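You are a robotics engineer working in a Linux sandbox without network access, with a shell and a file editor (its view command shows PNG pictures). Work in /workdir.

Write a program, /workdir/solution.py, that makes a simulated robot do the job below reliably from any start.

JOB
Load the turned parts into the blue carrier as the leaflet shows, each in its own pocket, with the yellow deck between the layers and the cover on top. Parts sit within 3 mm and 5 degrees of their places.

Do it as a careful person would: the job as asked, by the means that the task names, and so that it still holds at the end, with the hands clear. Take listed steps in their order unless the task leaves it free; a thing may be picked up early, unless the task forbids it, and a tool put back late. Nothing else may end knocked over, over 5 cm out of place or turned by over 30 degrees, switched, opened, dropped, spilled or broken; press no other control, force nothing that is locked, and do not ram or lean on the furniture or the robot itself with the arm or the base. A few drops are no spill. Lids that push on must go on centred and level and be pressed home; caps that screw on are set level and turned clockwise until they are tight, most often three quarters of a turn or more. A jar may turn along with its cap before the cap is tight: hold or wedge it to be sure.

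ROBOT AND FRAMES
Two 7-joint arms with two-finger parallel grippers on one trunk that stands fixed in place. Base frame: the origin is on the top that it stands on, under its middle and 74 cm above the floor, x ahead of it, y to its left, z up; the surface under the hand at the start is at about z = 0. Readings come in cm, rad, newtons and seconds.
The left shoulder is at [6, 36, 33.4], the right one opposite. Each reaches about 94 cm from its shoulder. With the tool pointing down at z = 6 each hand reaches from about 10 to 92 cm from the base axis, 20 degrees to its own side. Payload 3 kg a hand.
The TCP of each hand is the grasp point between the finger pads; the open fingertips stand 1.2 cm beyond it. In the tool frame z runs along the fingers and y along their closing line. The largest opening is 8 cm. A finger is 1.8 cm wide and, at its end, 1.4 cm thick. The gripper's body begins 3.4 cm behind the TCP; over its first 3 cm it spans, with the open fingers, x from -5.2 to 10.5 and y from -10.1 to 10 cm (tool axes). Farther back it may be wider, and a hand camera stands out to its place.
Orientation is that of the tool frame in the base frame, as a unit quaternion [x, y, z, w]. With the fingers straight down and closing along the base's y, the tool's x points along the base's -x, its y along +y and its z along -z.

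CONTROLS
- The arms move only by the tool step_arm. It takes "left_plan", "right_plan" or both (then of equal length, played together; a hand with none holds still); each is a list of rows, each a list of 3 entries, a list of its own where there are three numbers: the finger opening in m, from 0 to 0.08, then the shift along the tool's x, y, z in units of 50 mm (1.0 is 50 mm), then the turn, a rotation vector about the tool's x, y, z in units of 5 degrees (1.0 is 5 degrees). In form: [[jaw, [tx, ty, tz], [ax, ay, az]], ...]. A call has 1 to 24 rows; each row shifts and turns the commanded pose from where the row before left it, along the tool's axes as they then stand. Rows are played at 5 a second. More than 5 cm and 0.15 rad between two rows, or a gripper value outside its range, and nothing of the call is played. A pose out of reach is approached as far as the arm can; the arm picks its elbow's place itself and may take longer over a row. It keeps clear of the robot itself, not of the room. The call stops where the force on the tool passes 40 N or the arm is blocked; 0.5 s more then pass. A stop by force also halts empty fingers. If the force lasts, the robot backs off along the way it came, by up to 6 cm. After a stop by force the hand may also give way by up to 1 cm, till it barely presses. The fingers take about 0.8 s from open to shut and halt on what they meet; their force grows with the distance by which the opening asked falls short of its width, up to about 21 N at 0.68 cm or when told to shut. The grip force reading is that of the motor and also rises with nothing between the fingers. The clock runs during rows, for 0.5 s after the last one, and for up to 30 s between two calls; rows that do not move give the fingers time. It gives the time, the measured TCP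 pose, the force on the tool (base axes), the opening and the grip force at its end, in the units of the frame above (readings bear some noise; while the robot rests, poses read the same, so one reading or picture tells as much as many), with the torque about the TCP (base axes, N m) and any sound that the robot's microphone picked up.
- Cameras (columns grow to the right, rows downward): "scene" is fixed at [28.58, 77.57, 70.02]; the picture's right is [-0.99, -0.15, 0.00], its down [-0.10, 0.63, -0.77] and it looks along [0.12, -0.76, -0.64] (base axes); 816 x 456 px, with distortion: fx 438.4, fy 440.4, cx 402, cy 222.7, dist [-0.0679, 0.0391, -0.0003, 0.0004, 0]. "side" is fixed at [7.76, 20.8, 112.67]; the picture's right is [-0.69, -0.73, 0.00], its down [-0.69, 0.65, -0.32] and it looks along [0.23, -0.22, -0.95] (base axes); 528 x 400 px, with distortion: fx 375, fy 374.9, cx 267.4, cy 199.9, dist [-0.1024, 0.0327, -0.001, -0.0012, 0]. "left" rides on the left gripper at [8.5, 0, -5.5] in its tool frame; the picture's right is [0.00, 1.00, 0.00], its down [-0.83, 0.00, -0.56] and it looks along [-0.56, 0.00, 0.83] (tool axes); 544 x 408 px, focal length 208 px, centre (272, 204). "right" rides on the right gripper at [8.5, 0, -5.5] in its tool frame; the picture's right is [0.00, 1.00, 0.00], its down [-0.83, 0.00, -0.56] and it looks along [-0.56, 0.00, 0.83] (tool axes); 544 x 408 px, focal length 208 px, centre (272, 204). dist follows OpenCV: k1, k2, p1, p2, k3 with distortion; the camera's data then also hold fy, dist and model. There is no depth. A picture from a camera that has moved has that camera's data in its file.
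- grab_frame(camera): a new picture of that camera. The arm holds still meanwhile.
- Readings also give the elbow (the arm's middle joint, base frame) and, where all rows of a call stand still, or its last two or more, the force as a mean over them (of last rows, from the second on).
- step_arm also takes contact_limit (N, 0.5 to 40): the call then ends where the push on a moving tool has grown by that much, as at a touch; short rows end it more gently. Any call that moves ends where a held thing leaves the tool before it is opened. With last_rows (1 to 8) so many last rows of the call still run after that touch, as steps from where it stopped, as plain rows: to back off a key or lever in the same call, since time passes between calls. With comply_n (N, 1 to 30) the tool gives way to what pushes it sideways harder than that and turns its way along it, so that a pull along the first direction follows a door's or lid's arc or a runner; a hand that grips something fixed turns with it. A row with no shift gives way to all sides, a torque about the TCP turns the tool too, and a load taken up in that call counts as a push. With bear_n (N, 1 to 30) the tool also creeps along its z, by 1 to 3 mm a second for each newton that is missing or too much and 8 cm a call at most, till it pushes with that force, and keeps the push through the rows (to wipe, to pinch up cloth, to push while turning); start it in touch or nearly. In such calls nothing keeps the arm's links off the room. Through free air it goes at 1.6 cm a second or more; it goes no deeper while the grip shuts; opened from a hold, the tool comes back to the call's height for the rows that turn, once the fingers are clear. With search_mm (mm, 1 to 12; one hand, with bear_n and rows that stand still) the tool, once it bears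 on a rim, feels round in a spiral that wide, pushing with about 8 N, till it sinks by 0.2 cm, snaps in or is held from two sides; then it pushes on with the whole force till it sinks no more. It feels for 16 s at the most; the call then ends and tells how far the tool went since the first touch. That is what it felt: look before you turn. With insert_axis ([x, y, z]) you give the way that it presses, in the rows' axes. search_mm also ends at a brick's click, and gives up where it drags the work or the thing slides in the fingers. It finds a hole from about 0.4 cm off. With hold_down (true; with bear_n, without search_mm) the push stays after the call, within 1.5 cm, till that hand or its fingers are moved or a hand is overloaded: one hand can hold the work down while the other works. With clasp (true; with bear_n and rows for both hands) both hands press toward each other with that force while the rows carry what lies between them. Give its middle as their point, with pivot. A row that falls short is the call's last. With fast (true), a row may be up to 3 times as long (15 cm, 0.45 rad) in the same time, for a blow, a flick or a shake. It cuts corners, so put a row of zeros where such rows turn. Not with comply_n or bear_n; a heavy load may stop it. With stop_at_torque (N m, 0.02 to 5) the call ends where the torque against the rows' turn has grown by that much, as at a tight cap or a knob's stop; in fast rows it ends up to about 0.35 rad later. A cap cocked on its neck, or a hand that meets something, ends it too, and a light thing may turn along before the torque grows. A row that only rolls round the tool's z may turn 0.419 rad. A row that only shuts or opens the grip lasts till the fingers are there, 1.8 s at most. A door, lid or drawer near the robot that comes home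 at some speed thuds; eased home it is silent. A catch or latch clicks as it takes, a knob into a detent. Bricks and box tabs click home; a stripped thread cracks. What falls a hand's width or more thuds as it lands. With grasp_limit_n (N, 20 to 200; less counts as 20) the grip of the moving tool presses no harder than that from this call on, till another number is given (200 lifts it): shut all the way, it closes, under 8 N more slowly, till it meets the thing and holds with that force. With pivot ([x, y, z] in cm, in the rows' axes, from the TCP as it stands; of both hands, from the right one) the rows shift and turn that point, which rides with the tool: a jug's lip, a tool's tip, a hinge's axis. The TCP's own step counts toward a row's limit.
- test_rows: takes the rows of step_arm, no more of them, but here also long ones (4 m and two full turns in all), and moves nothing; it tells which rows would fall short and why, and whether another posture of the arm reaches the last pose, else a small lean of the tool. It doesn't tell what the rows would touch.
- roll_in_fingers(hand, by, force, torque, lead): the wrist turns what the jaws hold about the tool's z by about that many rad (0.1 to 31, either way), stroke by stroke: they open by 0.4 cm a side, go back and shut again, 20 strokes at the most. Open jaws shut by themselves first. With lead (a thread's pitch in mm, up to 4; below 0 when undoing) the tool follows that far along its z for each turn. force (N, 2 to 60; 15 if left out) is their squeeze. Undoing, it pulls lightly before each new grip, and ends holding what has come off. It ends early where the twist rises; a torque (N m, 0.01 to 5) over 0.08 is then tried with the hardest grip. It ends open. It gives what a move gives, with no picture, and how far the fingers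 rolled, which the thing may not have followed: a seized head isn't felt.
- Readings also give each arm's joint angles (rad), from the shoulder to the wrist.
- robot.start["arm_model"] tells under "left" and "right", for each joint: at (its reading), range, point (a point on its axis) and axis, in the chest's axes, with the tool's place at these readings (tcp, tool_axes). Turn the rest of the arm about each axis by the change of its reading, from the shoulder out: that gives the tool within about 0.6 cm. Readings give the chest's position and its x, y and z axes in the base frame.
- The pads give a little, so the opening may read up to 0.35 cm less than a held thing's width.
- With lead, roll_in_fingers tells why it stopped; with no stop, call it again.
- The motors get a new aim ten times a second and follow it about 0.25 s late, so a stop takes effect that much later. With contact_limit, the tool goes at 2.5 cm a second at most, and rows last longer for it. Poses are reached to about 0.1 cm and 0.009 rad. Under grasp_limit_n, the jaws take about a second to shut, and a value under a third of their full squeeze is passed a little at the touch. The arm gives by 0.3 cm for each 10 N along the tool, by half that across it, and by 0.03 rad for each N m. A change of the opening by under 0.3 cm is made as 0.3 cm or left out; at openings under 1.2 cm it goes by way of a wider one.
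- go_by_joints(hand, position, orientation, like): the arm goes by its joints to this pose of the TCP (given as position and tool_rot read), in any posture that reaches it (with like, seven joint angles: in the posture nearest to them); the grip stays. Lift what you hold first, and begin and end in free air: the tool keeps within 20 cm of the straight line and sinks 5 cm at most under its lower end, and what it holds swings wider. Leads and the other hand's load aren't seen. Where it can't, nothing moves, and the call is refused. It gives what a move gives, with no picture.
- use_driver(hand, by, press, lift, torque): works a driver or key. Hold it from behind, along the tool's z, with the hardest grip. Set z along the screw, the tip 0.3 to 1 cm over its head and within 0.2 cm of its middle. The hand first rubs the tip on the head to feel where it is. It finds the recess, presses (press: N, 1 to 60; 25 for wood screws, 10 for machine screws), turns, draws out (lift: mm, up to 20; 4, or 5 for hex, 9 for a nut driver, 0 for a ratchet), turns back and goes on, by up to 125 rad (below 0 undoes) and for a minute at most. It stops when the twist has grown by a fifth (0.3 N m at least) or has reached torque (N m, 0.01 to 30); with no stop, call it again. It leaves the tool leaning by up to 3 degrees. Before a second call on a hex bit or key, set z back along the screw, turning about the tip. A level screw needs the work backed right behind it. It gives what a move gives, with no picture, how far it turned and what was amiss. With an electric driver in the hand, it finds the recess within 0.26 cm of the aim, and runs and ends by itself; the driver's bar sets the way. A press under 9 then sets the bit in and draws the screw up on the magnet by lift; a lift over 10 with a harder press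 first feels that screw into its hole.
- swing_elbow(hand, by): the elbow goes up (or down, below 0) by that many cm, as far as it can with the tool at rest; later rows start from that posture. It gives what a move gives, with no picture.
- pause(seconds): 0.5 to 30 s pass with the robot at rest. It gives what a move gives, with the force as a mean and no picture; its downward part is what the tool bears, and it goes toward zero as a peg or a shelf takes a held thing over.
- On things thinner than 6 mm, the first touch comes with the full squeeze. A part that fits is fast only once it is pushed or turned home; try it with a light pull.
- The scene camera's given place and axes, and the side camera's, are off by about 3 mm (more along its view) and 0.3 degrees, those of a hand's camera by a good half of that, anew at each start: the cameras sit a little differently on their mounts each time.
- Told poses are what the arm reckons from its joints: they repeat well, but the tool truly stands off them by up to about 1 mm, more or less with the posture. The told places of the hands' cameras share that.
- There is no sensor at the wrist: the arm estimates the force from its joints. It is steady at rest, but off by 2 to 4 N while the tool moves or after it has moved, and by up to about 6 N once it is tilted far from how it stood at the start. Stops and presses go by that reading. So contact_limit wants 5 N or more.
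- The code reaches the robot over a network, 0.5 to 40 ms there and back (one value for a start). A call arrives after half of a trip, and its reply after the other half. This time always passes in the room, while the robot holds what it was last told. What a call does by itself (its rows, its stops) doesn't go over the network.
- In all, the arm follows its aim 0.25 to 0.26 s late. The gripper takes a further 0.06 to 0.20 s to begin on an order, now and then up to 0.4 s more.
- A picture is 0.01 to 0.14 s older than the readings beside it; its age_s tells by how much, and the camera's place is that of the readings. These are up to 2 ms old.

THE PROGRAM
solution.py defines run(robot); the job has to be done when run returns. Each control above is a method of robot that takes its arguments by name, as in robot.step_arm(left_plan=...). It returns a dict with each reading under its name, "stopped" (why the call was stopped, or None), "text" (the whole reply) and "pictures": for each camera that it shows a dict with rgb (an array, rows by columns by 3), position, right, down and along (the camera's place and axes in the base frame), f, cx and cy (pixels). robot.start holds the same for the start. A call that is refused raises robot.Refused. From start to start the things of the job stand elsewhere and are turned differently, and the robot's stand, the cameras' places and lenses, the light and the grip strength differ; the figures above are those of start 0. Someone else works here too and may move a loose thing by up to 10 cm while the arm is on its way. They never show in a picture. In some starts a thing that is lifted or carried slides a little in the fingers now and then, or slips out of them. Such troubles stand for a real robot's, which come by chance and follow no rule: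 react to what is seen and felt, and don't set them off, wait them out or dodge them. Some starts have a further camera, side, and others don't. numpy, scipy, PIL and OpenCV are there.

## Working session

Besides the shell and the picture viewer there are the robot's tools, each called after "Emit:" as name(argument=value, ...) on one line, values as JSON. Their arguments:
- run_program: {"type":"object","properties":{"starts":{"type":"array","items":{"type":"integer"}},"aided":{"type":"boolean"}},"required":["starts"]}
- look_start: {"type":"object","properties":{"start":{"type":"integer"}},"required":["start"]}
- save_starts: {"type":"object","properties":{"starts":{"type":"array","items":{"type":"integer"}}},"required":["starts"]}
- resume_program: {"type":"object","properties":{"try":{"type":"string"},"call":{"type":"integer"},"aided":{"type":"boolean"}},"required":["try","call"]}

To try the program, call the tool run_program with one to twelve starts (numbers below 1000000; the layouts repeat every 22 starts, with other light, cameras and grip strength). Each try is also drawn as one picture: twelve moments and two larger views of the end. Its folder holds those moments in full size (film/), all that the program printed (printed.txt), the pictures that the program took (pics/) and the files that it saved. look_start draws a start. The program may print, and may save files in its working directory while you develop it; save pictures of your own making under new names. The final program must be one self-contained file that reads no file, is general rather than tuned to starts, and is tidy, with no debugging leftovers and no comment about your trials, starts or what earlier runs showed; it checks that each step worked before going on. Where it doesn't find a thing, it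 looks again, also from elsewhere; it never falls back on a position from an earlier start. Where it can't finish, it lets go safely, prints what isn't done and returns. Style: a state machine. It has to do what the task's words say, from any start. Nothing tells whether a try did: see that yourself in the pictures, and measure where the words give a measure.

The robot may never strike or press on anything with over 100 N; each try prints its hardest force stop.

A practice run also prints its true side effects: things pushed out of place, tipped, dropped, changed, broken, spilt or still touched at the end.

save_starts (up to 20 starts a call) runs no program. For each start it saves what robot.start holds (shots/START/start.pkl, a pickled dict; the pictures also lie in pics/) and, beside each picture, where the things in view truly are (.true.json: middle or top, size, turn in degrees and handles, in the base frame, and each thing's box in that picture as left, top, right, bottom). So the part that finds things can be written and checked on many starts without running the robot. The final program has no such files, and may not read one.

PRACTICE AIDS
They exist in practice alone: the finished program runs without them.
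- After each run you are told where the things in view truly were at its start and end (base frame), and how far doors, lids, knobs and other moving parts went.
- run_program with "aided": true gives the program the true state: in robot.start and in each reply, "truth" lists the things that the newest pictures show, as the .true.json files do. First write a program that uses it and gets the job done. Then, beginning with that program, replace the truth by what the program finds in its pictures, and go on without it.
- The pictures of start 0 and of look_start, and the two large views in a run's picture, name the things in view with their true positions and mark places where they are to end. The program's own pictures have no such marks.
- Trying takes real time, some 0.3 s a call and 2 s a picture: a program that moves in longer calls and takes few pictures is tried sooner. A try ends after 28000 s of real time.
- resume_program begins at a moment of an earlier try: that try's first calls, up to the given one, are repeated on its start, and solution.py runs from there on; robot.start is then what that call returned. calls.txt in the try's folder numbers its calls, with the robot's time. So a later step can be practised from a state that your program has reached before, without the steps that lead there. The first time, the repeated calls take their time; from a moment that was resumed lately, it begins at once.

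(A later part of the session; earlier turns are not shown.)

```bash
                due = any(seat.shape is shape for seat in self.world.open_seats())
                if due and not (goal.target.fallen and shape in PARTS):
                    seating = self.seating(arm, goal.target, inverse(hold(shape, pitch)))
                    goal.cost += REGRASP_COST * (not seating)
                goal.cost += awkwardness
                if not best or goal.cost < best.cost:
                    best = goal
        return best

    def hemmed_in(self):
        """The loose parts of the upper layer that are hard to get at once the deck is on."""
        later = copy(self.world)
        later.things = [later.plate(BASE), *(Thing(seat.shape, later.seat_pose(seat), seat)
                                             for seat in LAYERS[0] + LAYERS[1])]
        parts = self.world.loose((BUSH, SPIGOT))
        grasps = [Planner(later).next_grasp([part]) for part in parts]
        return [part for part, grasp in zip(parts, grasps) if not grasp or grasp.gap < 0.6]

    def seating(self, arm, thing, in_hand):
        """The best open seat for a held thing, and the tool's pose there."""
        if tilt(in_hand) < 150 * DEG:
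            return None
        shape, gauge, other = thing.shape, self.world.gauge(), self.world.other(arm)
        goals = []
        for seat, angle in product(self.world.open_seats(), YAWS if shape in PARTS else HALF_TURNS):
            if seat.shape is shape:
                tool = self.world.seat_pose(seat) @ spin(angle) @ inverse(in_hand)
                behind_fingers = (gauge.place - tool[:3, 3]) @ tool[:3, 0] < -2
                goals.append(Goal(arm, tool, 0.4 * behind_fingers + 2.5 * other.works_at(tool[:3, 3]), seat))
        floor = gauge.place[2] + gauge.shape.thickness
        return self.best(goals, shape.grip_width + RELEASE_GAP, floor, [thing])

    def setting_down(self, arm, thing, in_hand, near):
        """A pose for setting a held thing on the table, where an arm can take it on to its seat."""
        spots = self.world.open_table[arm.works_at(self.world.open_table)]
        others = np.concatenate([self.world.obstacles(arm, [thing]), self.world.clutter])
        others = others[others[:, 2] < 4] * [1, 1, 0, 1]
        room = np.min(cdist(spots, others[:, :3]) - others[:, 3], axis=1)
        shared = np.all([taker.works_at(spots) for taker in self.world.arms], axis=0)
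        costs = np.maximum(12 - room, 0) / 2 + norm(spots - near[:3, 3]) / 20 - shared
        spots = spots[[index for index in np.argsort(costs) if room[index] > 5]]
        if thing.shape not in PARTS:
            spots = np.r_[[near[:3, 3] * [1, 1, 0]], spots]
        pitch = pitch_to_erect(in_hand[:3, 2])[0]
        body = apply(in_hand, thing.shape.solids[0])
        while len(spots):
            goals = []
            for yaw in heading(near[:3, 1]) + YAWS:
                rotation = tool_rotation(yaw, pitch)
                points = body @ rotation.T
                tool = make_pose(spots[0] - [*points.mean(axis=0)[:2], points[:, 2].min()], rotation)
                if clearance(tool @ in_hand, [thing.shape.box], others) > 0.5:
                    goals.append(Goal(arm, tool))
            goal = self.best(goals, min(arm.width + APPROACH_GAP, 8.0), unless=[thing])
            if goal and thing.shape not in PARTS:
                return goal
            onward = goal and self.next_grasp([Thing(thing.shape, make_pose(spots[0]))])
            if onward and onward.cost < REGRASP_COST:
                return goal
            spots = spots[norm(spots - spots[0]) > 8]
        return None

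''')
sub('f_plan.py','YAWS = np.arange(0, 360, 7.5) * DEG\n','YAWS = np.arange(0, 360, 7.5) * DEG\nHALF_TURNS = np.array([0, np.pi])\n')
sub('b_vision.py','''FINGER_STEPS = ''','''CAMERA_PLACE = np.array([8.5, 0.0, -5.5])
CAMERA_BEST_GAZE = unit(np.array([-0.36, 0.0, 0.93]))       # the middle of what the fingers leave free
FINGER_STEPS = ''')
sub('a_model.py','''@dataclass(eq=False)
class Part:''','''class Shape:
    """What parts and plates share. Their first solid is their body."""

    @property
    def box(self):
        return self.solids[0].min(axis=0), self.solids[0].max(axis=0)


@dataclass(eq=False)
class Part(Shape):''')
sub('a_model.py','class Plate:','class Plate(Shape):')
E
cat > src/g_job.py <<'E'


# --------------------------------------------------------------------------------------------
# The job
# --------------------------------------------------------------------------------------------

SURVEY_POSES = np.array([(60 * DEG, 40.0, 33.0, 30 * DEG),      # bearing, radius, height, pitch
                         (28 * DEG, 50.0, 33.0, 15 * DEG),
                         (-5 * DEG, 47.0, 33.0, 25 * DEG),
                         (-52 * DEG, 37.0, 33.0, 30 * DEG)])
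SEATED_WITHIN = 0.25
MOST_SURVEYS = 4        # and steps, since a thing was last seated
MOST_STEPS = 90


class State(Enum):
    BEGIN = auto()
    SURVEY = auto()
    SEARCH = auto()
    CHOOSE = auto()
    APPROACH = auto()
    GRASP = auto()
    CARRY = auto()
    ALIGN = auto()
    INSERT = auto()
    RELEASE = auto()
    SET_DOWN = auto()
    LOST = auto()
    CHECK = auto()
    FINISH = auto()


class Job:
    """The state machine: each state has a method of its name, which returns the next state."""

    def __init__(self, robot):
        self.arms = [Arm(robot, "left"), Arm(robot, "right")]
        self.world = World(self.arms)
        self.planner = Planner(self.world)
        self.arm = self.arms[0]
        self.thing = None       # the thing that is being worked on
        self.goal = None        # where the tool is to go next
        self.in_hand = None     # the thing's pose in the tool's frame while it is held
        self.grip_width = 0.0   # how far the fingers are open on it
        self.origin = None      # the pose that it was taken from
        self.doubt = None       # the place that is to be searched
        self.close_views = []   # the views of the last search
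        self.checked = 0        # how many layers were seen to be complete
        self.misses = 0         # how often the held thing has missed its seat
        self.surveys = 0

    def run(self):
        state, most_seated, steps = State.BEGIN, 0, 0
        while state is not State.FINISH and steps < MOST_STEPS:
            state = getattr(self, state.name.lower())()
            steps += 1
            seated = sum(bool(thing.seat) for thing in self.world.things)
            if seated > most_seated:
                most_seated, steps, self.surveys = seated, 0, 0
        self.finish()

    # Helpers ---------------------------------------------------------------------------------

    def load(self, arm):
        """What an arm holds, with its pose brought up to date."""
        if self.in_hand is None or arm is not self.arm:
            return None
        self.thing.pose = arm.pose @ self.in_hand
        return self.thing

    def still_held(self):
        return abs(self.arm.width - self.grip_width + 0.1) < 0.45

    def rise(self, arm, height=TRAVEL_HEIGHT):
        return arm.pose[2, 3] > height - 0.5 or arm.move(at_height(arm.aim, height))

    def swing(self, arm, pose, posture=None):
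        """Rise, and go to a pose over the things. Tells whether the arm got there."""
        if posture is None:
            posture = arm.chain.solve(pose)[0][0]
        self.rise(arm)
        return all(arm.swing(*leg) for leg in self.planner.route(arm, pose, posture, self.load(arm)))

    def park(self, arm):
        return norm(difference(arm.pose, arm.parking)) < 1.0 or self.swing(arm, arm.parking)

    def travel(self, arm, pose, posture=None):
        """Swing an arm to a pose, once the other one is out of its way."""
        return self.park(self.world.other(arm)) and self.swing(arm, pose, posture)

    def give_up_goal(self, then):
        """Back off from a goal that could not be reached, so that another one is tried."""
        if self.in_hand is not None and not self.still_held():
            return State.LOST
        self.planner.failed.append(self.goal)
        self.rise(self.arm)
        return then

    def search_at(self, place):
        self.doubt = place
        return State.SEARCH

    def look_round(self, place):
        """Take stock round a place, seen from three sides."""
        arm = min(self.arms, key=lambda arm: abs(norm((place - arm.foot)[:2]) - 42) - 15 * (arm is self.arm))
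        self.rise(arm)
        arm.set_jaw(8.0)
        self.arm, self.close_views = arm, []
        for angle in heading(place - arm.foot) + np.array([-70, 180, 70]) * DEG:
            goal = self.planner.viewpoint(arm, place, 14 * turn(angle * Z) @ X)
            if goal and self.travel(arm, goal.tool, goal.posture):
                self.close_views.append(arm.look())
        self.world.take_stock(self.close_views, (place[:2] - 26, place[:2] + 26))

    def update_hold(self, view):
        """Measure whether the held thing has slid in the fingers, and note how it lies there."""
        thing = self.load(self.arm)
        fits = [self.world.measure(thing, view, FREE, reaches) for reaches in (NEAR, FAR)]
        free = max(fits, key=lambda fit: fit.count)
        if thing.shape in PARTS:
            firm = self.world.measure(thing, view, NO_TURN / 10)
            slide = difference(firm.pose, thing.pose)[:3] @ view.tool[:3, :3]
            if firm.good and firm.share > free.share - 0.15 and norm(slide) < 0.2:
                self.in_hand = shifted(self.in_hand, slide[1] * Y)
            elif free.good and free.share > 0.8:
                self.in_hand = inverse(view.tool) @ free.pose
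        elif free.good:
            self.in_hand = inverse(view.tool) @ free.pose
        self.load(self.arm)

    def seated_tool(self):
        """The tool's pose at which the held thing is in its seat, with the least turn from now."""
        seat = self.world.seat_pose(self.goal.target)
        held = inverse(seat) @ self.arm.aim @ self.in_hand
        yaw = heading(held[:3, 0])
        if self.thing.shape not in PARTS:
            yaw -= wrap(yaw, np.pi)
        return seat @ spin(yaw) @ inverse(self.in_hand)

    def aside(self, distance):
        """A shift that lets the camera see past a held plate."""
        return distance * unit(np.cross(self.goal.tool[:3, 1], Z)) * (self.thing.shape not in PARTS)

    def missed(self):
        """Back off from the seat, to try once more or else to take the thing anew."""
        if not self.still_held():
            return State.LOST
        self.misses += 1
        self.arm.feel(at_height(self.arm.aim, TRAVEL_HEIGHT), force=25.0)
        return State.CARRY if self.misses < 3 else State.SET_DOWN

    def let_go(self, gap):
        self.load(self.arm)
        self.in_hand = None
        self.arm.set_jaw(self.arm.width + gap)
        self.arm.move(shifted(self.arm.aim, 3 * Z), step=1.0)
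        self.rise(self.arm)

    # States ----------------------------------------------------------------------------------

    def begin(self):
        """Bring both hands up and back."""
        for arm in self.arms:
            self.rise(arm, 33.0)
            offset = (arm.pose[:3, 3] - arm.foot) * [1, 1, 0]
            arm.move(shifted(arm.aim, -max(0.0, norm(offset) - 45) * unit(offset)), step=4.5)
        return State.SURVEY

    def survey(self):
        """Look over the whole table with both hands, each time from other places."""
        if self.surveys == MOST_SURVEYS:
            return State.FINISH
        change = np.array([12 * DEG, -4.0, 0, 0]) * (0, 1, -1, 0.5)[self.surveys]
        self.surveys += 1
        views = []
        for arm in (self.arm, self.world.other(self.arm)):
            self.rise(arm)
            arm.set_jaw(8.0)
            own = [arm.look() for pose in SURVEY_POSES + change if self.travel(arm, arm.posed(*pose))]
            arm.calibrate(own)
            views += own
        self.world.take_stock(views, WHOLE_AREA)
        if not self.world.gauge():
            return State.SURVEY
        self.world.map_clutter(views)
        fallen = [thing for thing in self.world.things if thing.fallen]
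        return self.search_at(fallen[0].place) if fallen else State.CHOOSE

    def search(self):
        """Look closely at a place where something is not as it should be."""
        self.look_round(self.doubt)
        return State.SURVEY if any(map(self.world.lacks, (*PARTS, DECK, COVER))) else State.CHOOSE

    def choose(self):
        """Pick the next thing: a fallen one, or one for the lowest open layer, or one in the way."""
        world = self.world
        self.checked = min(self.checked, world.full_layers())
        if self.checked < world.full_layers():
            return State.CHECK
        seats = world.open_seats()
        if not seats:
            return State.FINISH
        fallen = [thing for thing in world.things if thing.fallen]
        early = self.planner.hemmed_in() if seats[0].shape is DECK else []
        wanted = world.loose([seat.shape for seat in seats])
        neighbours = [part for part in world.loose(PARTS)
                      if any(norm(part.place - thing.place) < 16 for thing in wanted)]
        for things in (fallen, early, wanted, neighbours):
            self.goal = self.planner.next_grasp(things, world.other(self.arm))
            if self.goal:
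                self.arm, self.thing, self.misses = self.goal.arm, self.goal.target, 0
                return State.APPROACH
        return State.SURVEY

    def approach(self):
        """Go over the thing and see whether it is still there."""
        arm, thing, goal = self.arm, self.thing, self.goal
        arm.set_jaw(goal.opening)
        if not self.travel(arm, goal.hover, goal.posture):
            return self.give_up_goal(State.CHOOSE)
        view = arm.look()
        if thing.fallen:
            return State.GRASP
        planned = thing.pose
        if not self.world.track(thing, view):
            return self.search_at(thing.place)
        change = difference(thing.pose, planned) * [1, 1, 0, 0, 0, thing.shape not in PARTS]
        goal.tool = displaced(goal.tool, change)
        return State.GRASP if norm(change) < 1.0 else State.CHOOSE

    def grasp(self):
        """Go down round the thing, see that it is between the fingers, grip it and lift it."""
        arm, thing, goal = self.arm, self.thing, self.goal
        closing = goal.tool[:3, 1]
        if not arm.move(shifted(goal.tool, 5 * unit(Z - closing[2] * closing))):
            return self.give_up_goal(State.CHOOSE)
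        if not arm.feel(goal.tool):
            return self.give_up_goal(self.search_at(thing.place))
        if not thing.fallen:
            fit = self.world.measure(thing, arm.look(), LEVEL if thing.shape in PARTS else ON_TABLE)
            if fit.good and norm(difference(fit.pose, thing.pose)) < 0.5:
                thing.pose = displaced(thing.pose, difference(fit.pose, thing.pose) / 2)
            elif not any(map(goal.is_like, self.planner.failed)):
                return self.give_up_goal(State.APPROACH)
        self.grip_width, self.origin = goal.opening - APPROACH_GAP, thing.pose
        arm.set_jaw(0.0)
        if not self.still_held():
            arm.set_jaw(goal.opening)
            return self.give_up_goal(self.search_at(thing.place))
        self.in_hand = inverse(arm.pose) @ thing.pose
        if self.in_hand[2, 2] > 0 and thing.shape in (SPACER, BUSH):
            self.in_hand = self.in_hand @ make_pose(thing.shape.height * Z, turn(np.pi * X))
        self.in_hand[1, 3] = 0.0
        if arm.move(shifted(arm.aim, 2 * Z), step=0.7):
            self.rise(arm, TRAVEL_HEIGHT + 6 * (thing.fallen and thing.shape not in PARTS))
        if not self.still_held():
            return State.LOST
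        return State.SET_DOWN if thing.fallen and thing.shape in PARTS else State.CARRY

    def carry(self):
        """Take the held thing over a seat, and see where the carrier is now."""
        arm, world = self.arm, self.world
        self.goal = self.planner.seating(arm, self.thing, self.in_hand)
        if not self.goal:
            return State.SET_DOWN
        if not self.travel(arm, shifted(self.goal.hover, self.aside(6.0)), self.goal.posture):
            return self.give_up_goal(self.missed())
        view = arm.look()
        if not self.still_held():
            return State.LOST
        self.update_hold(view)
        gauge = world.gauge()
        planned = gauge.place
        if not world.track(gauge, view):
            return self.give_up_goal(self.missed())
        return State.ALIGN if norm(gauge.place - planned) < 1.0 else State.CARRY

    def align(self):
        """Lower the thing to just above its seat, and measure both once more from close by."""
        arm, gauge = self.arm, self.world.gauge()
        above = (self.goal.target.depth + 1.2) * Z + self.aside(3.0)
        if not arm.feel(shifted(self.seated_tool(), above)):
            return self.missed()
        view = arm.look()
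        if not self.still_held():
            return State.LOST
        self.update_hold(view)
        fit = self.world.measure(gauge, view)
        if fit.good:
            self.world.put(gauge, fit.pose)
        return self.missed() if fit.refuted and fit.share < 0.3 else State.INSERT

    def insert(self):
        """Feel the thing down into its seat; if it bears on the rim, feel round for the way in."""
        arm, home = self.arm, self.seated_tool()
        if arm.feel(shifted(home, (self.goal.target.depth + 0.3) * Z), step=0.5):
            arm.feel(shifted(home, -0.3 * Z), step=0.3)
        if self.still_held() and arm.pose[2, 3] - home[2, 3] > SEATED_WITHIN:
            arm.feel_round()
        seated = self.still_held() and arm.pose[2, 3] - home[2, 3] < SEATED_WITHIN
        return State.RELEASE if seated else self.missed()

    def release(self):
        """Let go, and see that the thing stays in its seat."""
        world, thing, seat = self.world, self.thing, self.goal.target
        self.let_go(RELEASE_GAP)
        view = self.arm.look()
        thing.seat, thing.fallen = seat, False
        world.put(thing, world.seat_pose(seat))
        if thing.shape in PARTS:
            world.track(world.gauge(), view)
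        return State.CHOOSE if world.check_seat(seat, [view]) else self.search_at(thing.place)

    def set_down(self):
        """Stand the held thing on a free spot, to take it anew from there."""
        arm, thing = self.arm, self.load(self.arm)
        self.goal = self.planner.setting_down(arm, thing, self.in_hand, self.origin)
        if not self.goal:
            return State.FINISH
        if not self.travel(arm, self.goal.hover, self.goal.posture):
            return self.give_up_goal(State.SET_DOWN)
        if not arm.feel(shifted(self.goal.tool, 1.5 * Z)):
            return self.give_up_goal(State.SET_DOWN)
        arm.feel(shifted(self.goal.tool, -0.5 * Z), force=7.0, step=0.3)
        if not self.still_held():
            return State.LOST
        self.let_go(APPROACH_GAP)
        thing.pose = make_pose(thing.place * [1, 1, 0]) @ spin(heading(thing.pose[:3, 0]))
        thing.fallen = False
        if not self.world.track(thing, arm.look()):
            return self.search_at(thing.place)
        return self.search_at(self.world.gauge().place) if self.misses else State.CHOOSE

    def lost(self):
        """The thing has slipped out of the fingers: look for it below them."""
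        self.in_hand = None
        self.world.things.remove(self.thing)
        self.arm.set_jaw(self.arm.width + RELEASE_GAP)
        return self.search_at(at_height(self.arm.pose, 3.0)[:3, 3])

    def check(self):
        """See that all of a layer is in place, before anything covers it."""
        self.look_round(self.world.gauge().place + 3 * Z)
        self.checked = min(self.checked + 1, self.world.full_layers())
        return State.CHOOSE

    def finish(self):
        """Put down what is still held, take the hands away, and tell how the job stands."""
        if self.in_hand is not None:
            self.arm.feel(at_height(self.arm.aim, 2.0))
            self.let_go(RELEASE_GAP)
        for arm in self.arms:
            self.park(arm)
        if self.checked == len(LAYERS):
            print("The carrier is loaded and covered.")
        else:
            missing = [seat.shape.name for layer in LAYERS for seat in layer if not self.world.occupant(seat)]
            print("Not done. Not seen in the carrier:", ", ".join(missing))


def run(robot):
    Job(robot).run()
E
python - <<'E'
from ed import *
sub('d_arm.py','''    def swing(self''','''    def feel_round(self):
        """Bear down and feel round in a small spiral, until what is held sinks in."""
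        self.play(self.still_rows(2), bear_n=12, search_mm=3, insert_axis=(-self.aim[2, :3]).tolist())
        self.aim = self.pose

    def swing(self''')
sub('a_model.py','''    """A thing's place in the carrier's frame. From the height `entry` down, it is guided."""''','''    """A thing's place in the carrier's frame, and over what depth it is guided into it."""''')
sub('a_model.py','    entry: float\n','    depth: float\n')
sub('a_model.py','1.1)), 2.2)','1.1)), 1.1)'); sub('a_model.py','6.3 * Z), 12.2)','6.3 * Z), 5.9)'); sub('a_model.py','6.7)), 7.6)','6.7)), 0.9)'); sub('a_model.py','10.5 * Z), 12.2)','10.5 * Z), 1.7)')
sub('z_dev.py','''    m=job.world.measure
    def measure(thing,views,*a):
        f=m(thing,views,*a)
        if job.now!='survey':''','''    m=World.measure
    def measure(w,thing,views,*a):
        f=m(w,thing,views,*a)
        if job.now not in('survey','search','check'):''')
sub('z_dev.py','len(views),f.count','f.shown,f.count')
sub('z_dev.py','job.world.measure=measure','World.measure=measure')
sub('z_dev.py','''                if name=='survey':
                    log('   mounts',job.arms[0].mount_error,job.arms[1].mount_error)
''','''                if name in('survey','search','check'):
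                    for t in job.world.things:
                        if t.fallen: log('   fallen',t.shape.name,t.place,t.pose[:3,2],terr(t.shape,t.pose))
''')
sub('z_dev.py',"log(name.upper(),'t=%.0f'%spy.clock,'call',spy.n)","t0=t; log(name.upper(),'t=%.0f'%spy.clock,'call',spy.n,'pic',spy.pics)")
E
./build.sh; cat >> solution.py <<'E'
def run(robot):
    out=open('log.txt','w')
    def log(*a): print(*a,file=out,flush=True)
    spy,job=_hook(robot,log); rng=np.random.default_rng(int(abs(robot.start['left_position'][0])*100)); marks=[]
    try:
        job.begin(); job.survey(); W=job.world
        for n in range(2):
            st=State.CHOOSE
            for _ in range(12):
                st=getattr(job,st.name.lower())()
                if st is State.CHOOSE: break
        for n,shape in enumerate((SPIGOT,BUSH,SPACER,BUSH,SPIGOT,SPACER,DECK if rng.random()<.6 else COVER)):
            job.hist=[]
            job.goal=job.planner.next_grasp(W.loose([shape]))
            job.arm,job.thing=job.goal.arm,job.goal.target; a=job.arm
            if job.approach() is not State.GRASP or job.grasp() is not State.CARRY: continue
            if n<3: p=job.planner.setting_down(a,job.thing,job.in_hand,job.origin).tool[:3,3]; z=8; pit=62
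            elif n<6: p=W.plate((DECK,BASE,BASE)[n-3]).place+rng.uniform(-4,4,3); z=12 if n==3 else 19; pit=rng.choice([0,20,55]) if n>3 else rng.choice([0,20])
            else: p=W.plate(BASE).place+rng.uniform(-7,7,3); z=19; pit=10
            T=make_pose((p[0],p[1],21),tool_rotation(heading(p-a.foot)*(n<6),pit*DEG))
            job.travel(a,T); a.feel(at_height(T,z)); a.set_jaw(8); job.in_hand=None; W.things.remove(job.thing)
            ts=W.take_stock; W.take_stock=lambda *a:None
            job.look_round(np.array([p[0],p[1],3])); del W.take_stock
            marks.append((shape.name,p,spy.pics,len(job.close_views)))
        job.survey()
    except Exception: log(traceback.format_exc()); print(traceback.format_exc()[-600:])
    pickle.dump(marks,open('marks.pkl','wb'))
    pickle.dump(({a:b for a,b in robot.start.items() if a!='pictures'},spy.calls),open('rec.pkl','wb'))
E
cat > t_stock.py <<'E'
from lib import *
for r in sys.argv[1:]:
    V,arms,calls=rec(r); W=World(arms); t=time.time(); W.take_stock(V[1:9],WHOLE_AREA); W.map_clutter(V[1:9])
    T=tposes({(t['name'],tuple(t['centre'])):t for v in V[1:9] for t in v.truth}.values())
    e=[min([norm(p[:3,3]-t.place) for s,p in T if s is t.shape],default=0) for t in W.things]
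    g=Planner(W).viewpoint(arms[0],W.gauge().place,14*X)
    print(r,len(W.things),'maxerr %.2f'%max(e),'%.1fs'%(time.time()-t),g.tool[:3,3])
E
python t_stock.py 011_start100 011_start102 011_start104 009_start18 008_start0; sed -i 's/bare_table/open_table/; s/setting_down(a,th,ih)/setting_down(a,th,ih,G.tool@ih)/; s/st=job.choose()/job.checked=9; st=job.choose()/' mock.py; python mock.py 8 20 | cut -c1-400
```

```text
1641 solution.py
011_start100 14 maxerr 0.18 3.7s [43.427  3.952 22.   ]
011_start102 15 maxerr 0.15 3.6s [43.5    3.883 22.   ]
011_start104 15 maxerr 0.17 3.7s [ 43.464 -16.037  22.   ]
009_start18 15 maxerr 0.30 3.6s [43.51  13.995 22.   ]
008_start0 15 maxerr 0.43 3.5s [ 43.61  -15.993  22.   ]
8 | 18 | gap 0.30 pitched 9 49s | spacer[  9. -58.] r y-80 p35 c13.1 g6.5/44.6 |   down [  9. -70.] r y-49 p35 c0.1 g13.9/46.5 | spacer[ 17. -48.] r y-39 p45 c13.4 g2.9/30.4 |   down [26. 22.] r y-16 p45 c0.4 g4.2/16.3 |   seat spacer [ 7.2 -4. ] l y97 p20 c10.6 g0.3/32.4 | bush[ 22. -33.] r y-50 p55 c11.0 g0.6/21.9 |   down [ 28. -62.] r y-19 p55 c0.1 g3.0/22.8 | bush[ 2. 18.] r y-30 p55 c17.2 g0
20 | 19 | gap 0.76 pitched 5 34s | spacer[ 8. 20.] r y-36 p45 c12.7 g2.0/46.6 |   down [15.  3.] r y54 p45 c0.2 g2.7/36.3 | spacer[27. 37.] l y11 p35 c13.3 g6.5/18.1 |   down [40. 37.] l y41 p35 c0.1 g2.6/5.3 | spacer[ 11. -47.] r y-67 p55 c17.6 g0.8/44.4 |   down [ 18. -68.] r y-15 p55 c0.1 g9.9/39.3 |   down [15. -2.] l y-136 p-0 c0.9 g1.7/42.5 NOSEAT | spigot[ 24. -48.] r y-26 p35 c12.3 g7.0/33
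```

```bash
cd /workdir && ls && wc -l src/*.py && cat build.sh && cat src/a_model.py
```

```text
an.py
ba.py
build.sh
built.py
calib.py
calls.py
dbg.py
dev.py
ed.py
geo.py
kin.py
lg.sh
lib.py
maps.py
mock.py
mont.py
pics
runs
shots
show.py
slides.py
solution.py
src
start0
t_clut.py
t_fit.py
t_pads.py
t_probe.py
t_stock.py
t_survey.py
tmp
truth.py
  299 src/a_model.py
  201 src/b_vision.py
   80 src/c_search.py
  162 src/d_arm.py
  216 src/e_world.py
  242 src/f_plan.py
  362 src/g_job.py
   79 src/z_dev.py
 1641 total
#!/bin/sh
cd /workdir
if [ "$1" = final ]; then cat src/[a-y]_*.py | grep -v '# DEV$' > solution.py; else cat src/[a-z]_*.py > solution.py; fi
python -c "import solution" && wc -l solution.py
"""Load the turned parts into the blue carrier: spacers, deck, spigots and bushes, cover.

Things are found in the hand cameras' pictures by their colour, and then measured by fitting
their known edges. A held thing and its seat are measured by the same camera, so the error of
the camera's mount cancels. A state machine (class Job) takes one thing at a time to its seat.

Lengths are in cm and angles in rad. A pose is a 4 x 4 matrix, in the base frame unless said
otherwise. A thing's own frame lies in the middle of its underside, with z up.
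"""

from copy import copy
from dataclasses import dataclass
from enum import Enum, auto
from functools import cached_property
from itertools import product

import cv2
import numpy as np
from scipy.ndimage import binary_erosion, binary_opening, gaussian_filter1d
from scipy.spatial.distance import cdist
from scipy.spatial.transform import Rotation

X, Y, Z = np.eye(3)
DEG = np.pi / 180


# --------------------------------------------------------------------------------------------
# Poses
# --------------------------------------------------------------------------------------------

def make_pose(position=(0, 0, 0), rotation=np.eye(3)):
    pose = np.eye(4)
    pose[:3, :3], pose[:3, 3] = rotation, position
    return pose


def turn(vector):
    return Rotation.from_rotvec(vector).as_matrix()


def turn_vector(rotation):
    return Rotation.from_matrix(rotation).as_rotvec()


def spin(angle):
    return make_pose(rotation=turn(angle * Z))


def inverse(pose):
    return np.linalg.inv(pose)


def apply(pose, points):
    return points @ pose[:3, :3].T + pose[:3, 3]


def shifted(pose, shift):
    return make_pose(pose[:3, 3] + shift, pose[:3, :3])


def at_height(pose, height):
    return shifted(pose, (height - pose[2, 3]) * Z)


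def difference(pose, origin):
    """The shift and the turn, in base axes, that lead from origin to pose."""
    return np.r_[pose[:3, 3] - origin[:3, 3], turn_vector(pose[:3, :3] @ origin[:3, :3].T)]


def displaced(pose, change):
    return make_pose(pose[:3, 3] + change[:3], turn(change[3:]) @ pose[:3, :3])


def norm(vectors):
    return np.linalg.norm(vectors, axis=-1)


def unit(vectors):
    return vectors / np.maximum(norm(vectors), 1e-9)[..., None]


def wrap(angle, period=2 * np.pi):
    return (angle + period / 2) % period - period / 2


def heading(vector):
    return np.arctan2(vector[1], vector[0])


def tilt(pose):
    return np.arccos(np.clip(pose[2, 2], -1, 1))


def tool_rotation(yaw, pitch=0.0):
    """Fingers down, the camera looking toward yaw; a positive pitch raises the camera."""
    return turn(yaw * Z) @ turn((np.pi + pitch) * Y)


def spokes(count):
    angles = (np.arange(count) + 0.5) * 2 * np.pi / count
    return np.c_[np.cos(angles), np.sin(angles), np.zeros(count)]


def spaced(low, high, step):
    return np.linspace(low, high, int(np.ceil(abs(high - low) / step)) + 1)


def as_spheres(points, radius=0.0):
    return np.c_[points, np.full(len(points), radius)]


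def cylinder(radius, bottom, top, x=0.0):
    """Points on the wall of an upright cylinder."""
    ring = radius * spokes(max(8, int(9 * radius))) + x * X
    return np.concatenate([ring + z * Z for z in spaced(bottom, top, 1.0)])


def slab(half_x, half_y, bottom, top):
    """Points on the top and the underside of a box."""
    return np.array(list(product(spaced(-half_x, half_x, 1.0), spaced(-half_y, half_y, 1.0),
                                 (bottom, top))))


# --------------------------------------------------------------------------------------------
# The things of the job
# --------------------------------------------------------------------------------------------

@dataclass
class Edge:
    """Points on an edge. The picture's channel falls where one crosses it toward `across`."""
    channel: str
    points: np.ndarray
    along: np.ndarray
    across: np.ndarray


def level_edge(channel, points, across):
    return Edge(channel, points, np.cross(across, Z), across)


class Shape:
    """What parts and plates share. Their first solid is their body."""

    @property
    def box(self):
        return self.solids[0].min(axis=0), self.solids[0].max(axis=0)


@dataclass(eq=False)
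class Part(Shape):
    """A turned part: a stack of (radius, top) steps, each with a chamfered top."""
    name: str
    steps: tuple
    grip_height: float
    bore: float = 0.0
    chamfer: float = 0.15
    colour: str = "grey"

    @property
    def height(self):
        return self.steps[-1][1]

    @property
    def radius(self):
        return self.steps[0][0]

    @property
    def grip_width(self):
        return 2 * self.steps[-1][0]

    @cached_property
    def solids(self):
        bottoms = [0.0] + [top for _, top in self.steps]
        return [cylinder(radius, bottom, top) for (radius, top), bottom in zip(self.steps, bottoms)]

    @cached_property
    def face(self):
        """Points that show the part's colour from above."""
        return (self.steps[-1][0] + self.bore) / 2 * spokes(12) + self.height * Z

    def edges(self, eye):
        """The outline of the grey end faces; the walls only mirror what is around them."""
        out = spokes(48)
        edges = []
        for radius, top in self.steps:
            rim = radius * out + (top - self.chamfer) * Z
            hidden = np.sum((eye - rim) * (out + Z), axis=1) < 0
            rim[hidden] += self.chamfer * (Z - out[hidden])
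            clear = np.ones(len(rim), bool)
            for other_radius, other_top in self.steps:
                if other_top != top:
                    crossing = rim + (eye - rim) * (other_top - rim[:, 2:]) / (eye[2] - rim[:, 2:])
                    ray = np.linspace(rim, crossing, 6) if other_top > top else crossing[None]
                    clear &= norm(ray[..., :2]).min(axis=0) > other_radius + 0.15
            edges.append(level_edge("grey", rim[clear], out[clear]))
        return edges


@dataclass(eq=False)
class Plate(Shape):
    """The base, the deck or the cover. Holes and pockets are (x, y, radius) of their walls."""
    name: str
    colour: str
    thickness: float
    holes: tuple
    fittings: tuple
    grip_height: float = 0.0
    grip_width: float = 0.0
    chamfer: float = 0.15
    half_length: float = 14.0
    half_width: float = 7.25
    corner: float = 1.2

    @cached_property
    def solids(self):
        return [slab(self.half_length, self.half_width, 0.0, self.thickness), *self.fittings]

    @cached_property
    def face(self):
        """Points that show the plate's colour from above."""
        points, out = self.outline
        return points - 0.4 * out

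    @cached_property
    def outline(self):
        inner = np.array([self.half_length - self.corner, self.half_width - self.corner, 0.0])
        pairs = [(np.sign(out) * inner, out) for out in spokes(12)]
        for side in (-1, 1):
            pairs += [([x, side * inner[1], 0], side * Y) for x in spaced(-inner[0], inner[0], 0.5)]
            pairs += [([side * inner[0], y, 0], side * X) for y in spaced(-inner[1], inner[1], 0.35)]
        points, out = (np.array(column) for column in zip(*pairs))
        return points + self.corner * out + self.thickness * Z, out

    def edges(self, eye):
        points, out = self.outline
        facing = np.sum(unit(eye - points) * out, axis=1)
        wall_shows, wall_hidden = facing > 0.25, facing < 0.0
        edges = [level_edge(self.colour, points[wall_hidden], out[wall_hidden]),
                 level_edge("light", points[wall_shows], out[wall_shows])]
        ring = spokes(20)
        for x, y, radius in self.holes:
            rim = radius * ring + [x, y, self.thickness - self.chamfer]
            slope = np.sum(unit(rim - eye) * ring, axis=1)
            far, near = slope > 0.28, (slope < -0.15) & (radius > 1)
            rim[near] += self.chamfer * (Z + ring[near])
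            edges.append(level_edge("light", rim[far | near], -ring[far | near]))
        return edges


POCKETS = list(product((-7.2, 0.0, 7.2), (-4.0, 4.0)))
POSTS = (-12.2, 12.2)
POST_STEPS = ((1.0, 2.2, 6.3), (0.7, 6.3, 10.5), (0.45, 10.5, 12.2))    # radius, bottom, top

SPACER = Part("spacer", ((2.4, 5.0),), grip_height=3.8)
BUSH = Part("bush", ((2.0, 3.6),), grip_height=2.8, bore=1.1)
SPIGOT = Part("spigot", ((1.6, 2.15), (1.0, 3.6)), grip_height=3.65)
PARTS = (SPACER, BUSH, SPIGOT)
BASE = Plate("carrier", "blue", 2.2,
             holes=tuple((x, y, 2.45) for x, y in POCKETS),
             fittings=tuple(cylinder(*step, x) for x in POSTS for step in POST_STEPS))
DECK = Plate("deck", "yellow", 1.3,
             holes=(*((x, y, 2.05 if x else 1.65) for x, y in POCKETS),
                    *((x, 0.0, 0.78) for x in POSTS)),
             fittings=(slab(3.0, 0.65, 1.3, 3.6),), grip_height=2.9, grip_width=6.0)
COVER = Plate("cover", "blue", 0.4,
              holes=tuple((x, 0.0, 0.58) for x in POSTS),
              fittings=(cylinder(1.6, 0.4, 3.0),), grip_height=2.3, grip_width=3.2)


@dataclass(eq=False)
class Seat:
    """A thing's place in the carrier's frame, and over what depth it is guided into it."""
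    shape: object
    pose: np.ndarray
    depth: float


LAYERS = ([Seat(SPACER, make_pose((x, y, 1.1)), 1.1) for x, y in POCKETS],
          [Seat(DECK, make_pose(6.3 * Z), 5.9)],
          [Seat(BUSH if x else SPIGOT, make_pose((x, y, 6.7)), 0.9) for x, y in POCKETS],
          [Seat(COVER, make_pose(10.5 * Z), 1.7)])
POCKETS_OF = {BASE: LAYERS[0], DECK: LAYERS[2]}


@dataclass(eq=False)
class Thing:
    """A part or a plate. A fallen one neither stands on the table nor sits in a seat."""
    shape: object
    pose: np.ndarray
    seat: Seat = None
    fallen: bool = False

    @property
    def place(self):
        return self.pose[:3, 3]

    @property
    def solids(self):
        return [apply(self.pose, solid) for solid in self.shape.solids]
```

```bash
cd /workdir && cat src/b_vision.py src/c_search.py
```

```text
# --------------------------------------------------------------------------------------------
# The hand's shape, as boxes (low corner, high corner) in the tool frame
# --------------------------------------------------------------------------------------------

HAND_BOXES = (((-2.3, -10.2, -10.5), (2.3, 10.2, -3.4)),     # body
              ((-2.3, -3.2, -10.5), (3.4, 3.2, -3.3)),       # hub
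              ((-5.0, -2.5, -10.5), (-2.3, 2.5, -4.3)),      # block on the back
              ((2.3, -2.3, -10.0), (7.0, 2.3, -6.8)),        # camera bracket
              ((6.6, -2.2, -9.5), (11.0, 2.2, -4.3)),        # camera
              ((-5.0, -8.0, -17.0), (5.0, 5.0, -10.5)),      # flange
              ((-4.7, -4.7, -29.0), (4.7, 4.7, -17.0)))      # wrist
CAMERA_PLACE = np.array([8.5, 0.0, -5.5])
CAMERA_BEST_GAZE = unit(np.array([-0.36, 0.0, 0.93]))       # the middle of what the fingers leave free
FINGER_STEPS = ((1.4, -0.8, 1.2), (2.0, -2.0, -0.8), (2.6, -3.4, -2.0))    # thickness, z range


def corners(box):
    return np.array(list(product(*zip(*box))))


def finger_boxes(opening):
    boxes = []
    for thickness, back, front in FINGER_STEPS:
        inner, outer = opening / 2, opening / 2 + thickness
        boxes += [((-0.9, inner, back), (0.9, outer, front)),
                  ((-0.9, -outer, back), (0.9, -inner, front))]
    return boxes


@dataclass
class Pads:
    """The outline of the fingers' black pads, as the hand's own camera sees it."""
    opening: float
    colour: str = None

    def edges(self, _eye):
        path = np.array([(0.85, 0.1, 1.05), (0.85, 0.95, 1.05), (0.85, 0.95, -0.35), (-0.85, 0.95, -0.35)])
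        edges = []
        for side, (start, end, inward) in product((1, -1), zip(path, path[1:], (-Z, -Y, -Y))):
            points = np.linspace(start, end, 12)[2:-2] + self.opening / 2 * Y
            vectors = np.broadcast_arrays(points, end - start, inward)
            edges.append(Edge("light", *(vector * [1, side, 1] for vector in vectors)))
        return edges


# --------------------------------------------------------------------------------------------
# Vision
# --------------------------------------------------------------------------------------------

def ramp(value, zero, one):
    return np.clip((value - zero) / (one - zero), 0, 1)


def sample(image, pixels):
    pixels = pixels.astype(np.float32)
    return cv2.remap(image, pixels[..., 0], pixels[..., 1], cv2.INTER_LINEAR)


class View:
    """A picture that an arm's camera has just taken."""

    def __init__(self, picture, arm):
        self.arm, self.tool, self.opening = arm, arm.pose, arm.width
        self.told_eye = np.array(picture["position"], float)
        self.axes = np.array([picture["right"], picture["down"], picture["along"]], float)
        self.focal = picture["f"]
        self.centre = np.array([picture["cx"], picture["cy"]]) - 0.5
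        self.rgb = np.asarray(picture["rgb"], np.float32)
        self.unhidden = np.zeros(self.rgb.shape[:2], np.float32)
        body_row = self.project(apply(arm.pose, np.array([2.3, 0.0, -3.4])))[1]
        self.unhidden[3:int(body_row) - 3, 3:-3] = 1
        self.unhidden = self.without(apply(arm.pose, corners(box)) for box in finger_boxes(arm.width))

    @property
    def eye(self):
        return self.told_eye + self.arm.mount_error @ self.axes

    def steepness(self, points):
        return unit(self.eye - points)[..., 2]

    def project(self, points):
        local = (points - self.eye) @ self.axes.T
        return self.focal * local[..., :2] / np.maximum(local[..., 2:], 0.3) + self.centre

    def without(self, solids):
        """A mask of the pixels that show neither the hand nor one of these convex solids."""
        mask = self.unhidden.copy()
        for solid in solids:
            hull = cv2.convexHull(np.round(self.project(solid)).astype(np.int32))
            cv2.fillConvexPoly(mask, hull, 0)
            cv2.polylines(mask, [hull], True, 0, 5)
        return mask

    @cached_property
    def channels(self):
        """Pictures that are linear in the light, for finding edges between pixels."""
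        red, green, blue = cv2.split(self.rgb)
        return {"light": 0.3 * red + 0.59 * green + 0.11 * blue, "grey": -np.abs(red - blue),
                "blue": blue - red, "yellow": green - blue}

    @cached_property
    def colours(self):
        """How well, from 0 to 1, each pixel passes for each of the job's materials."""
        red, green, blue = cv2.split(cv2.GaussianBlur(self.rgb, (0, 0), 0.7) + 4)
        warmth = np.log(red / blue)
        greenness = np.log(green / np.sqrt(red * blue))
        value = np.maximum(red, blue)
        plain = ramp(np.abs(greenness - 0.03), 0.17, 0.11)
        tan = warmth[(plain > 0.5) & (np.abs(warmth - 0.65) < 0.25)]
        table_warmth = np.percentile(tan, 75) if tan.size else 0.6
        return {"blue": ramp(warmth, -0.25, -0.45) * ramp(value, 35, 55),
                "yellow": ramp(greenness, 0.14, 0.24) * ramp(warmth, 0.4, 0.6),
                "grey": ramp(np.abs(warmth - 0.03), 0.36, 0.2) * plain * ramp(value, 50, 80),
                "table": ramp(np.abs(warmth - table_warmth - 0.05), 0.22, 0.16) * plain}

    def find_edge(self, edge, pose, reach, mask):
        """Look up to `reach` pixels to both sides of where an edge should show.

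        Gives, for its unhidden points: the point, the normal of the plane through the eye and the
        edge that was found, and a weight for its contrast (0 if none was found).
        """
        points = apply(pose, edge.points)
        pixels = self.project(points)
        along = self.project(points + 0.01 * edge.along @ pose[:3, :3].T) - pixels
        across = self.project(points + 0.01 * edge.across @ pose[:3, :3].T) - pixels
        normal = unit(along[:, ::-1] * [1, -1])
        normal *= np.sign(np.sum(normal * across, axis=1))[:, None]
        offsets = np.arange(-reach - 2, reach + 2.1, 0.5)
        lines = pixels[:, None] + offsets[:, None] * normal[:, None]
        unhidden = sample(mask, lines) > 0.5
        fall = -2 * gaussian_filter1d(sample(self.channels[edge.channel], lines), 1.4, order=1)
        favour = np.exp(-0.5 * (offsets / reach) ** 2) * (np.abs(offsets) <= reach)
        peaks = (fall >= np.roll(fall, 1, axis=1)) & (fall > np.roll(fall, -1, axis=1)) & unhidden
        merit = np.sqrt(np.maximum(fall, 0)) * favour * peaks
        best = np.clip(merit.argmax(axis=1), 1, len(offsets) - 2)
        before, peak, after = (fall[np.arange(len(best)), best + step] for step in (-1, 0, 1))
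        between = 0.25 * (before - after) / np.minimum(before - 2 * peak + after, -1e-6)
        found = pixels + (offsets[best] + np.clip(between, -0.5, 0.5))[:, None] * normal
        planes = np.c_[normal, np.sum(normal * (self.centre - found), axis=1) / self.focal]
        weight = ramp(peak, 1.5, 5.0) * (merit.max(axis=1) > 0)
        shown = unhidden[:, len(offsets) // 2]
        return edge.points[shown], planes[shown] @ self.axes, weight[shown]


@dataclass
class Fit:
    """A measured pose, how many of its edge points are in view, and how many agree with it."""
    pose: np.ndarray
    shown: int = 0
    count: int = 0

    @property
    def share(self):
        return self.count / max(self.shown, 1)

    @property
    def good(self):
        return self.count >= 20 and self.share >= 0.65

    @property
    def refuted(self):
        return self.shown >= 30 and not self.good


# How far a guess may be off, as shifts and turns, and how far to look for its edges, in pixels.
ON_TABLE = np.array([1.0, 1.0, 0.1, 0.003, 0.003, 0.1])
LEVEL = np.array([1.0, 1.0, 0.03, 1e-4, 1e-4, 1e-4])
NO_TURN = np.array([0.5, 0.5, 0.5, 1e-4, 1e-4, 1e-4])
FREE = np.array([0.5, 0.5, 0.5, 0.1, 0.1, 0.1])
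NEAR, FAR = (5, 3, 2), (14, 8, 4, 2)


def fit_pose(shape, guess, view, mask, spread, reaches):
    """Fit a shape's edges to those in a view, and see that it has its colour there.

    Blur makes a bright face look larger than it is, so that swell is fitted along with the pose.
    """
    pose, swell = guess, 0.0
    stiffness = np.diag(1 / np.square([*spread, 0.6]))
    for reach in reaches:
        found = [view.find_edge(edge, pose, reach, mask)
                 for edge in shape.edges(apply(inverse(pose), view.eye)) if len(edge.points)]
        if not any(len(points) for points, _, _ in found):
            return Fit(guess)
        local, planes, contrast = map(np.concatenate, zip(*found))
        for tolerance in np.geomspace(reach, 0.5, 6):
            points = apply(pose, local)
            slope = planes * view.focal / ((points - view.eye) @ view.axes[2])[:, None]
            miss = np.sum(slope * (points - view.eye), axis=1) + swell
            jacobian = np.c_[slope, np.cross(points - pose[:3, 3], slope), np.ones(len(miss))]
            weighted = jacobian.T * contrast / (1 + (miss / tolerance) ** 2)
            pull = weighted @ miss + stiffness @ np.r_[difference(pose, guess), swell]
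            step = -np.linalg.solve(weighted @ jacobian + stiffness, pull)
            pose, swell = displaced(pose, step[:6]), swell + step[6]
    plausible = abs(swell) < 1.3
    if shape.colour:
        pixels = view.project(apply(pose, shape.face))[None]
        plausible &= np.sum((sample(view.colours[shape.colour], pixels) - 0.4) * sample(mask, pixels)) >= 0
    return Fit(pose, len(miss), int(plausible * np.sum((np.abs(miss) < 1.0) & (contrast > 0))))


class TopView:
    """Lays several views over one another on level planes, as if seen from straight above."""

    def __init__(self, area, cell):
        self.cell = cell
        xs, ys = (np.arange(low, high, cell) for low, high in zip(*area))
        self.grid = np.stack([*np.meshgrid(xs, ys, indexing="ij"), np.zeros((len(xs), len(ys)))], -1)

    def layer(self, views, colour, height):
        """How much each cell of the plane at that height shows a colour, and whether it is seen."""
        points = self.grid + height * Z
        total, weights = np.zeros((2, *points.shape[:2]), np.float32)
        for view in views:
            pixels = view.project(points)
            weight = ramp(view.steepness(points), 0.4, 1.0) ** 3 / norm(points - view.eye) ** 2
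            weight *= sample(view.unhidden, pixels) > 0.5
            total += weight * sample(view.colours[colour], pixels)
            weights += weight
        return total / np.maximum(weights, 1e-20), (weights > 0).astype(np.float32)

    def offsets(self, extent):
        steps = np.arange(-int(extent / self.cell), int(extent / self.cell) + 1) * self.cell
        return np.meshgrid(steps, steps, indexing="ij")

    @staticmethod
    def mean(image, region):
        kernel = region.astype(np.float32) / region.sum()
        return cv2.filter2D(image, -1, kernel, borderType=cv2.BORDER_CONSTANT)

    def ring_mean(self, image, inner, outer):
        radius = np.hypot(*self.offsets(outer))
        return self.mean(image, (radius >= inner) & (radius <= outer))

    def peaks(self, score, least, spacing):
        """The cells of a score's maxima, best first."""
        score = score.copy()
        while score.max() > least:
            cell = np.unravel_index(score.argmax(), score.shape)
            yield cell
            score[norm(self.grid - self.grid[cell]) < spacing] = -1


def search_parts(views, area):
    """Guesses (shape, pose) of parts that stand on the table, the likeliest first."""
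    top = TopView(area, 0.2)
    scores = []
    for shape in PARTS:
        radius, height = shape.steps[0]
        grey, seen = top.layer(views, "grey", height)
        face = top.ring_mean(grey, shape.bore and shape.bore + 0.2, radius - 0.2)
        around = top.ring_mean(grey + 0.4 * (1 - seen), radius + 0.3, radius + 0.9)
        bore = top.ring_mean(grey, 0, shape.bore - 0.2) if shape.bore else 0
        scores.append(face - around - 0.25 * bore)
    best = np.max(scores, axis=0)
    return [(PARTS[np.argmax([score[cell] for score in scores])], make_pose(top.grid[cell]))
            for cell in top.peaks(best, 0.55, 3.0)]


def search_plate(shape, views, area, level):
    """Guesses of the pose of a plate whose underside lies at that level, the likeliest first."""
    top = TopView(area, 0.4)
    colour, seen = top.layer(views, shape.colour, level + shape.thickness)
    signed = (2 * colour - 1) * seen
    x, y = top.offsets(np.hypot(shape.half_length, shape.half_width) + 2.5)
    yaws = np.arange(0, 180, 3) * DEG
    scores = []
    for yaw in yaws:
        outside = np.maximum(np.abs(x * np.cos(yaw) + y * np.sin(yaw)) - shape.half_length,
                             np.abs(y * np.cos(yaw) - x * np.sin(yaw)) - shape.half_width)
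        regions = ((0.2, outside < -1.5), (0.4, np.abs(outside + 0.75) < 0.75),
                   (-0.4, np.abs(outside - 0.95) < 0.75))
        kernel = sum(weight * region / region.sum() for weight, region in regions)
        scores.append(cv2.filter2D(signed, -1, kernel.astype(np.float32), borderType=cv2.BORDER_CONSTANT))
    best = np.max(scores, axis=0)
    if shape is COVER:
        best[top.ring_mean(top.layer(views, "blue", level + 3.0)[0], 0, 1.2) > 0.4] = -1    # no knob
    return [make_pose(top.grid[cell] + level * Z) @ spin(yaws[np.argmax([score[cell] for score in scores])])
            for cell in top.peaks(best, 0.35, 12.0)]
```

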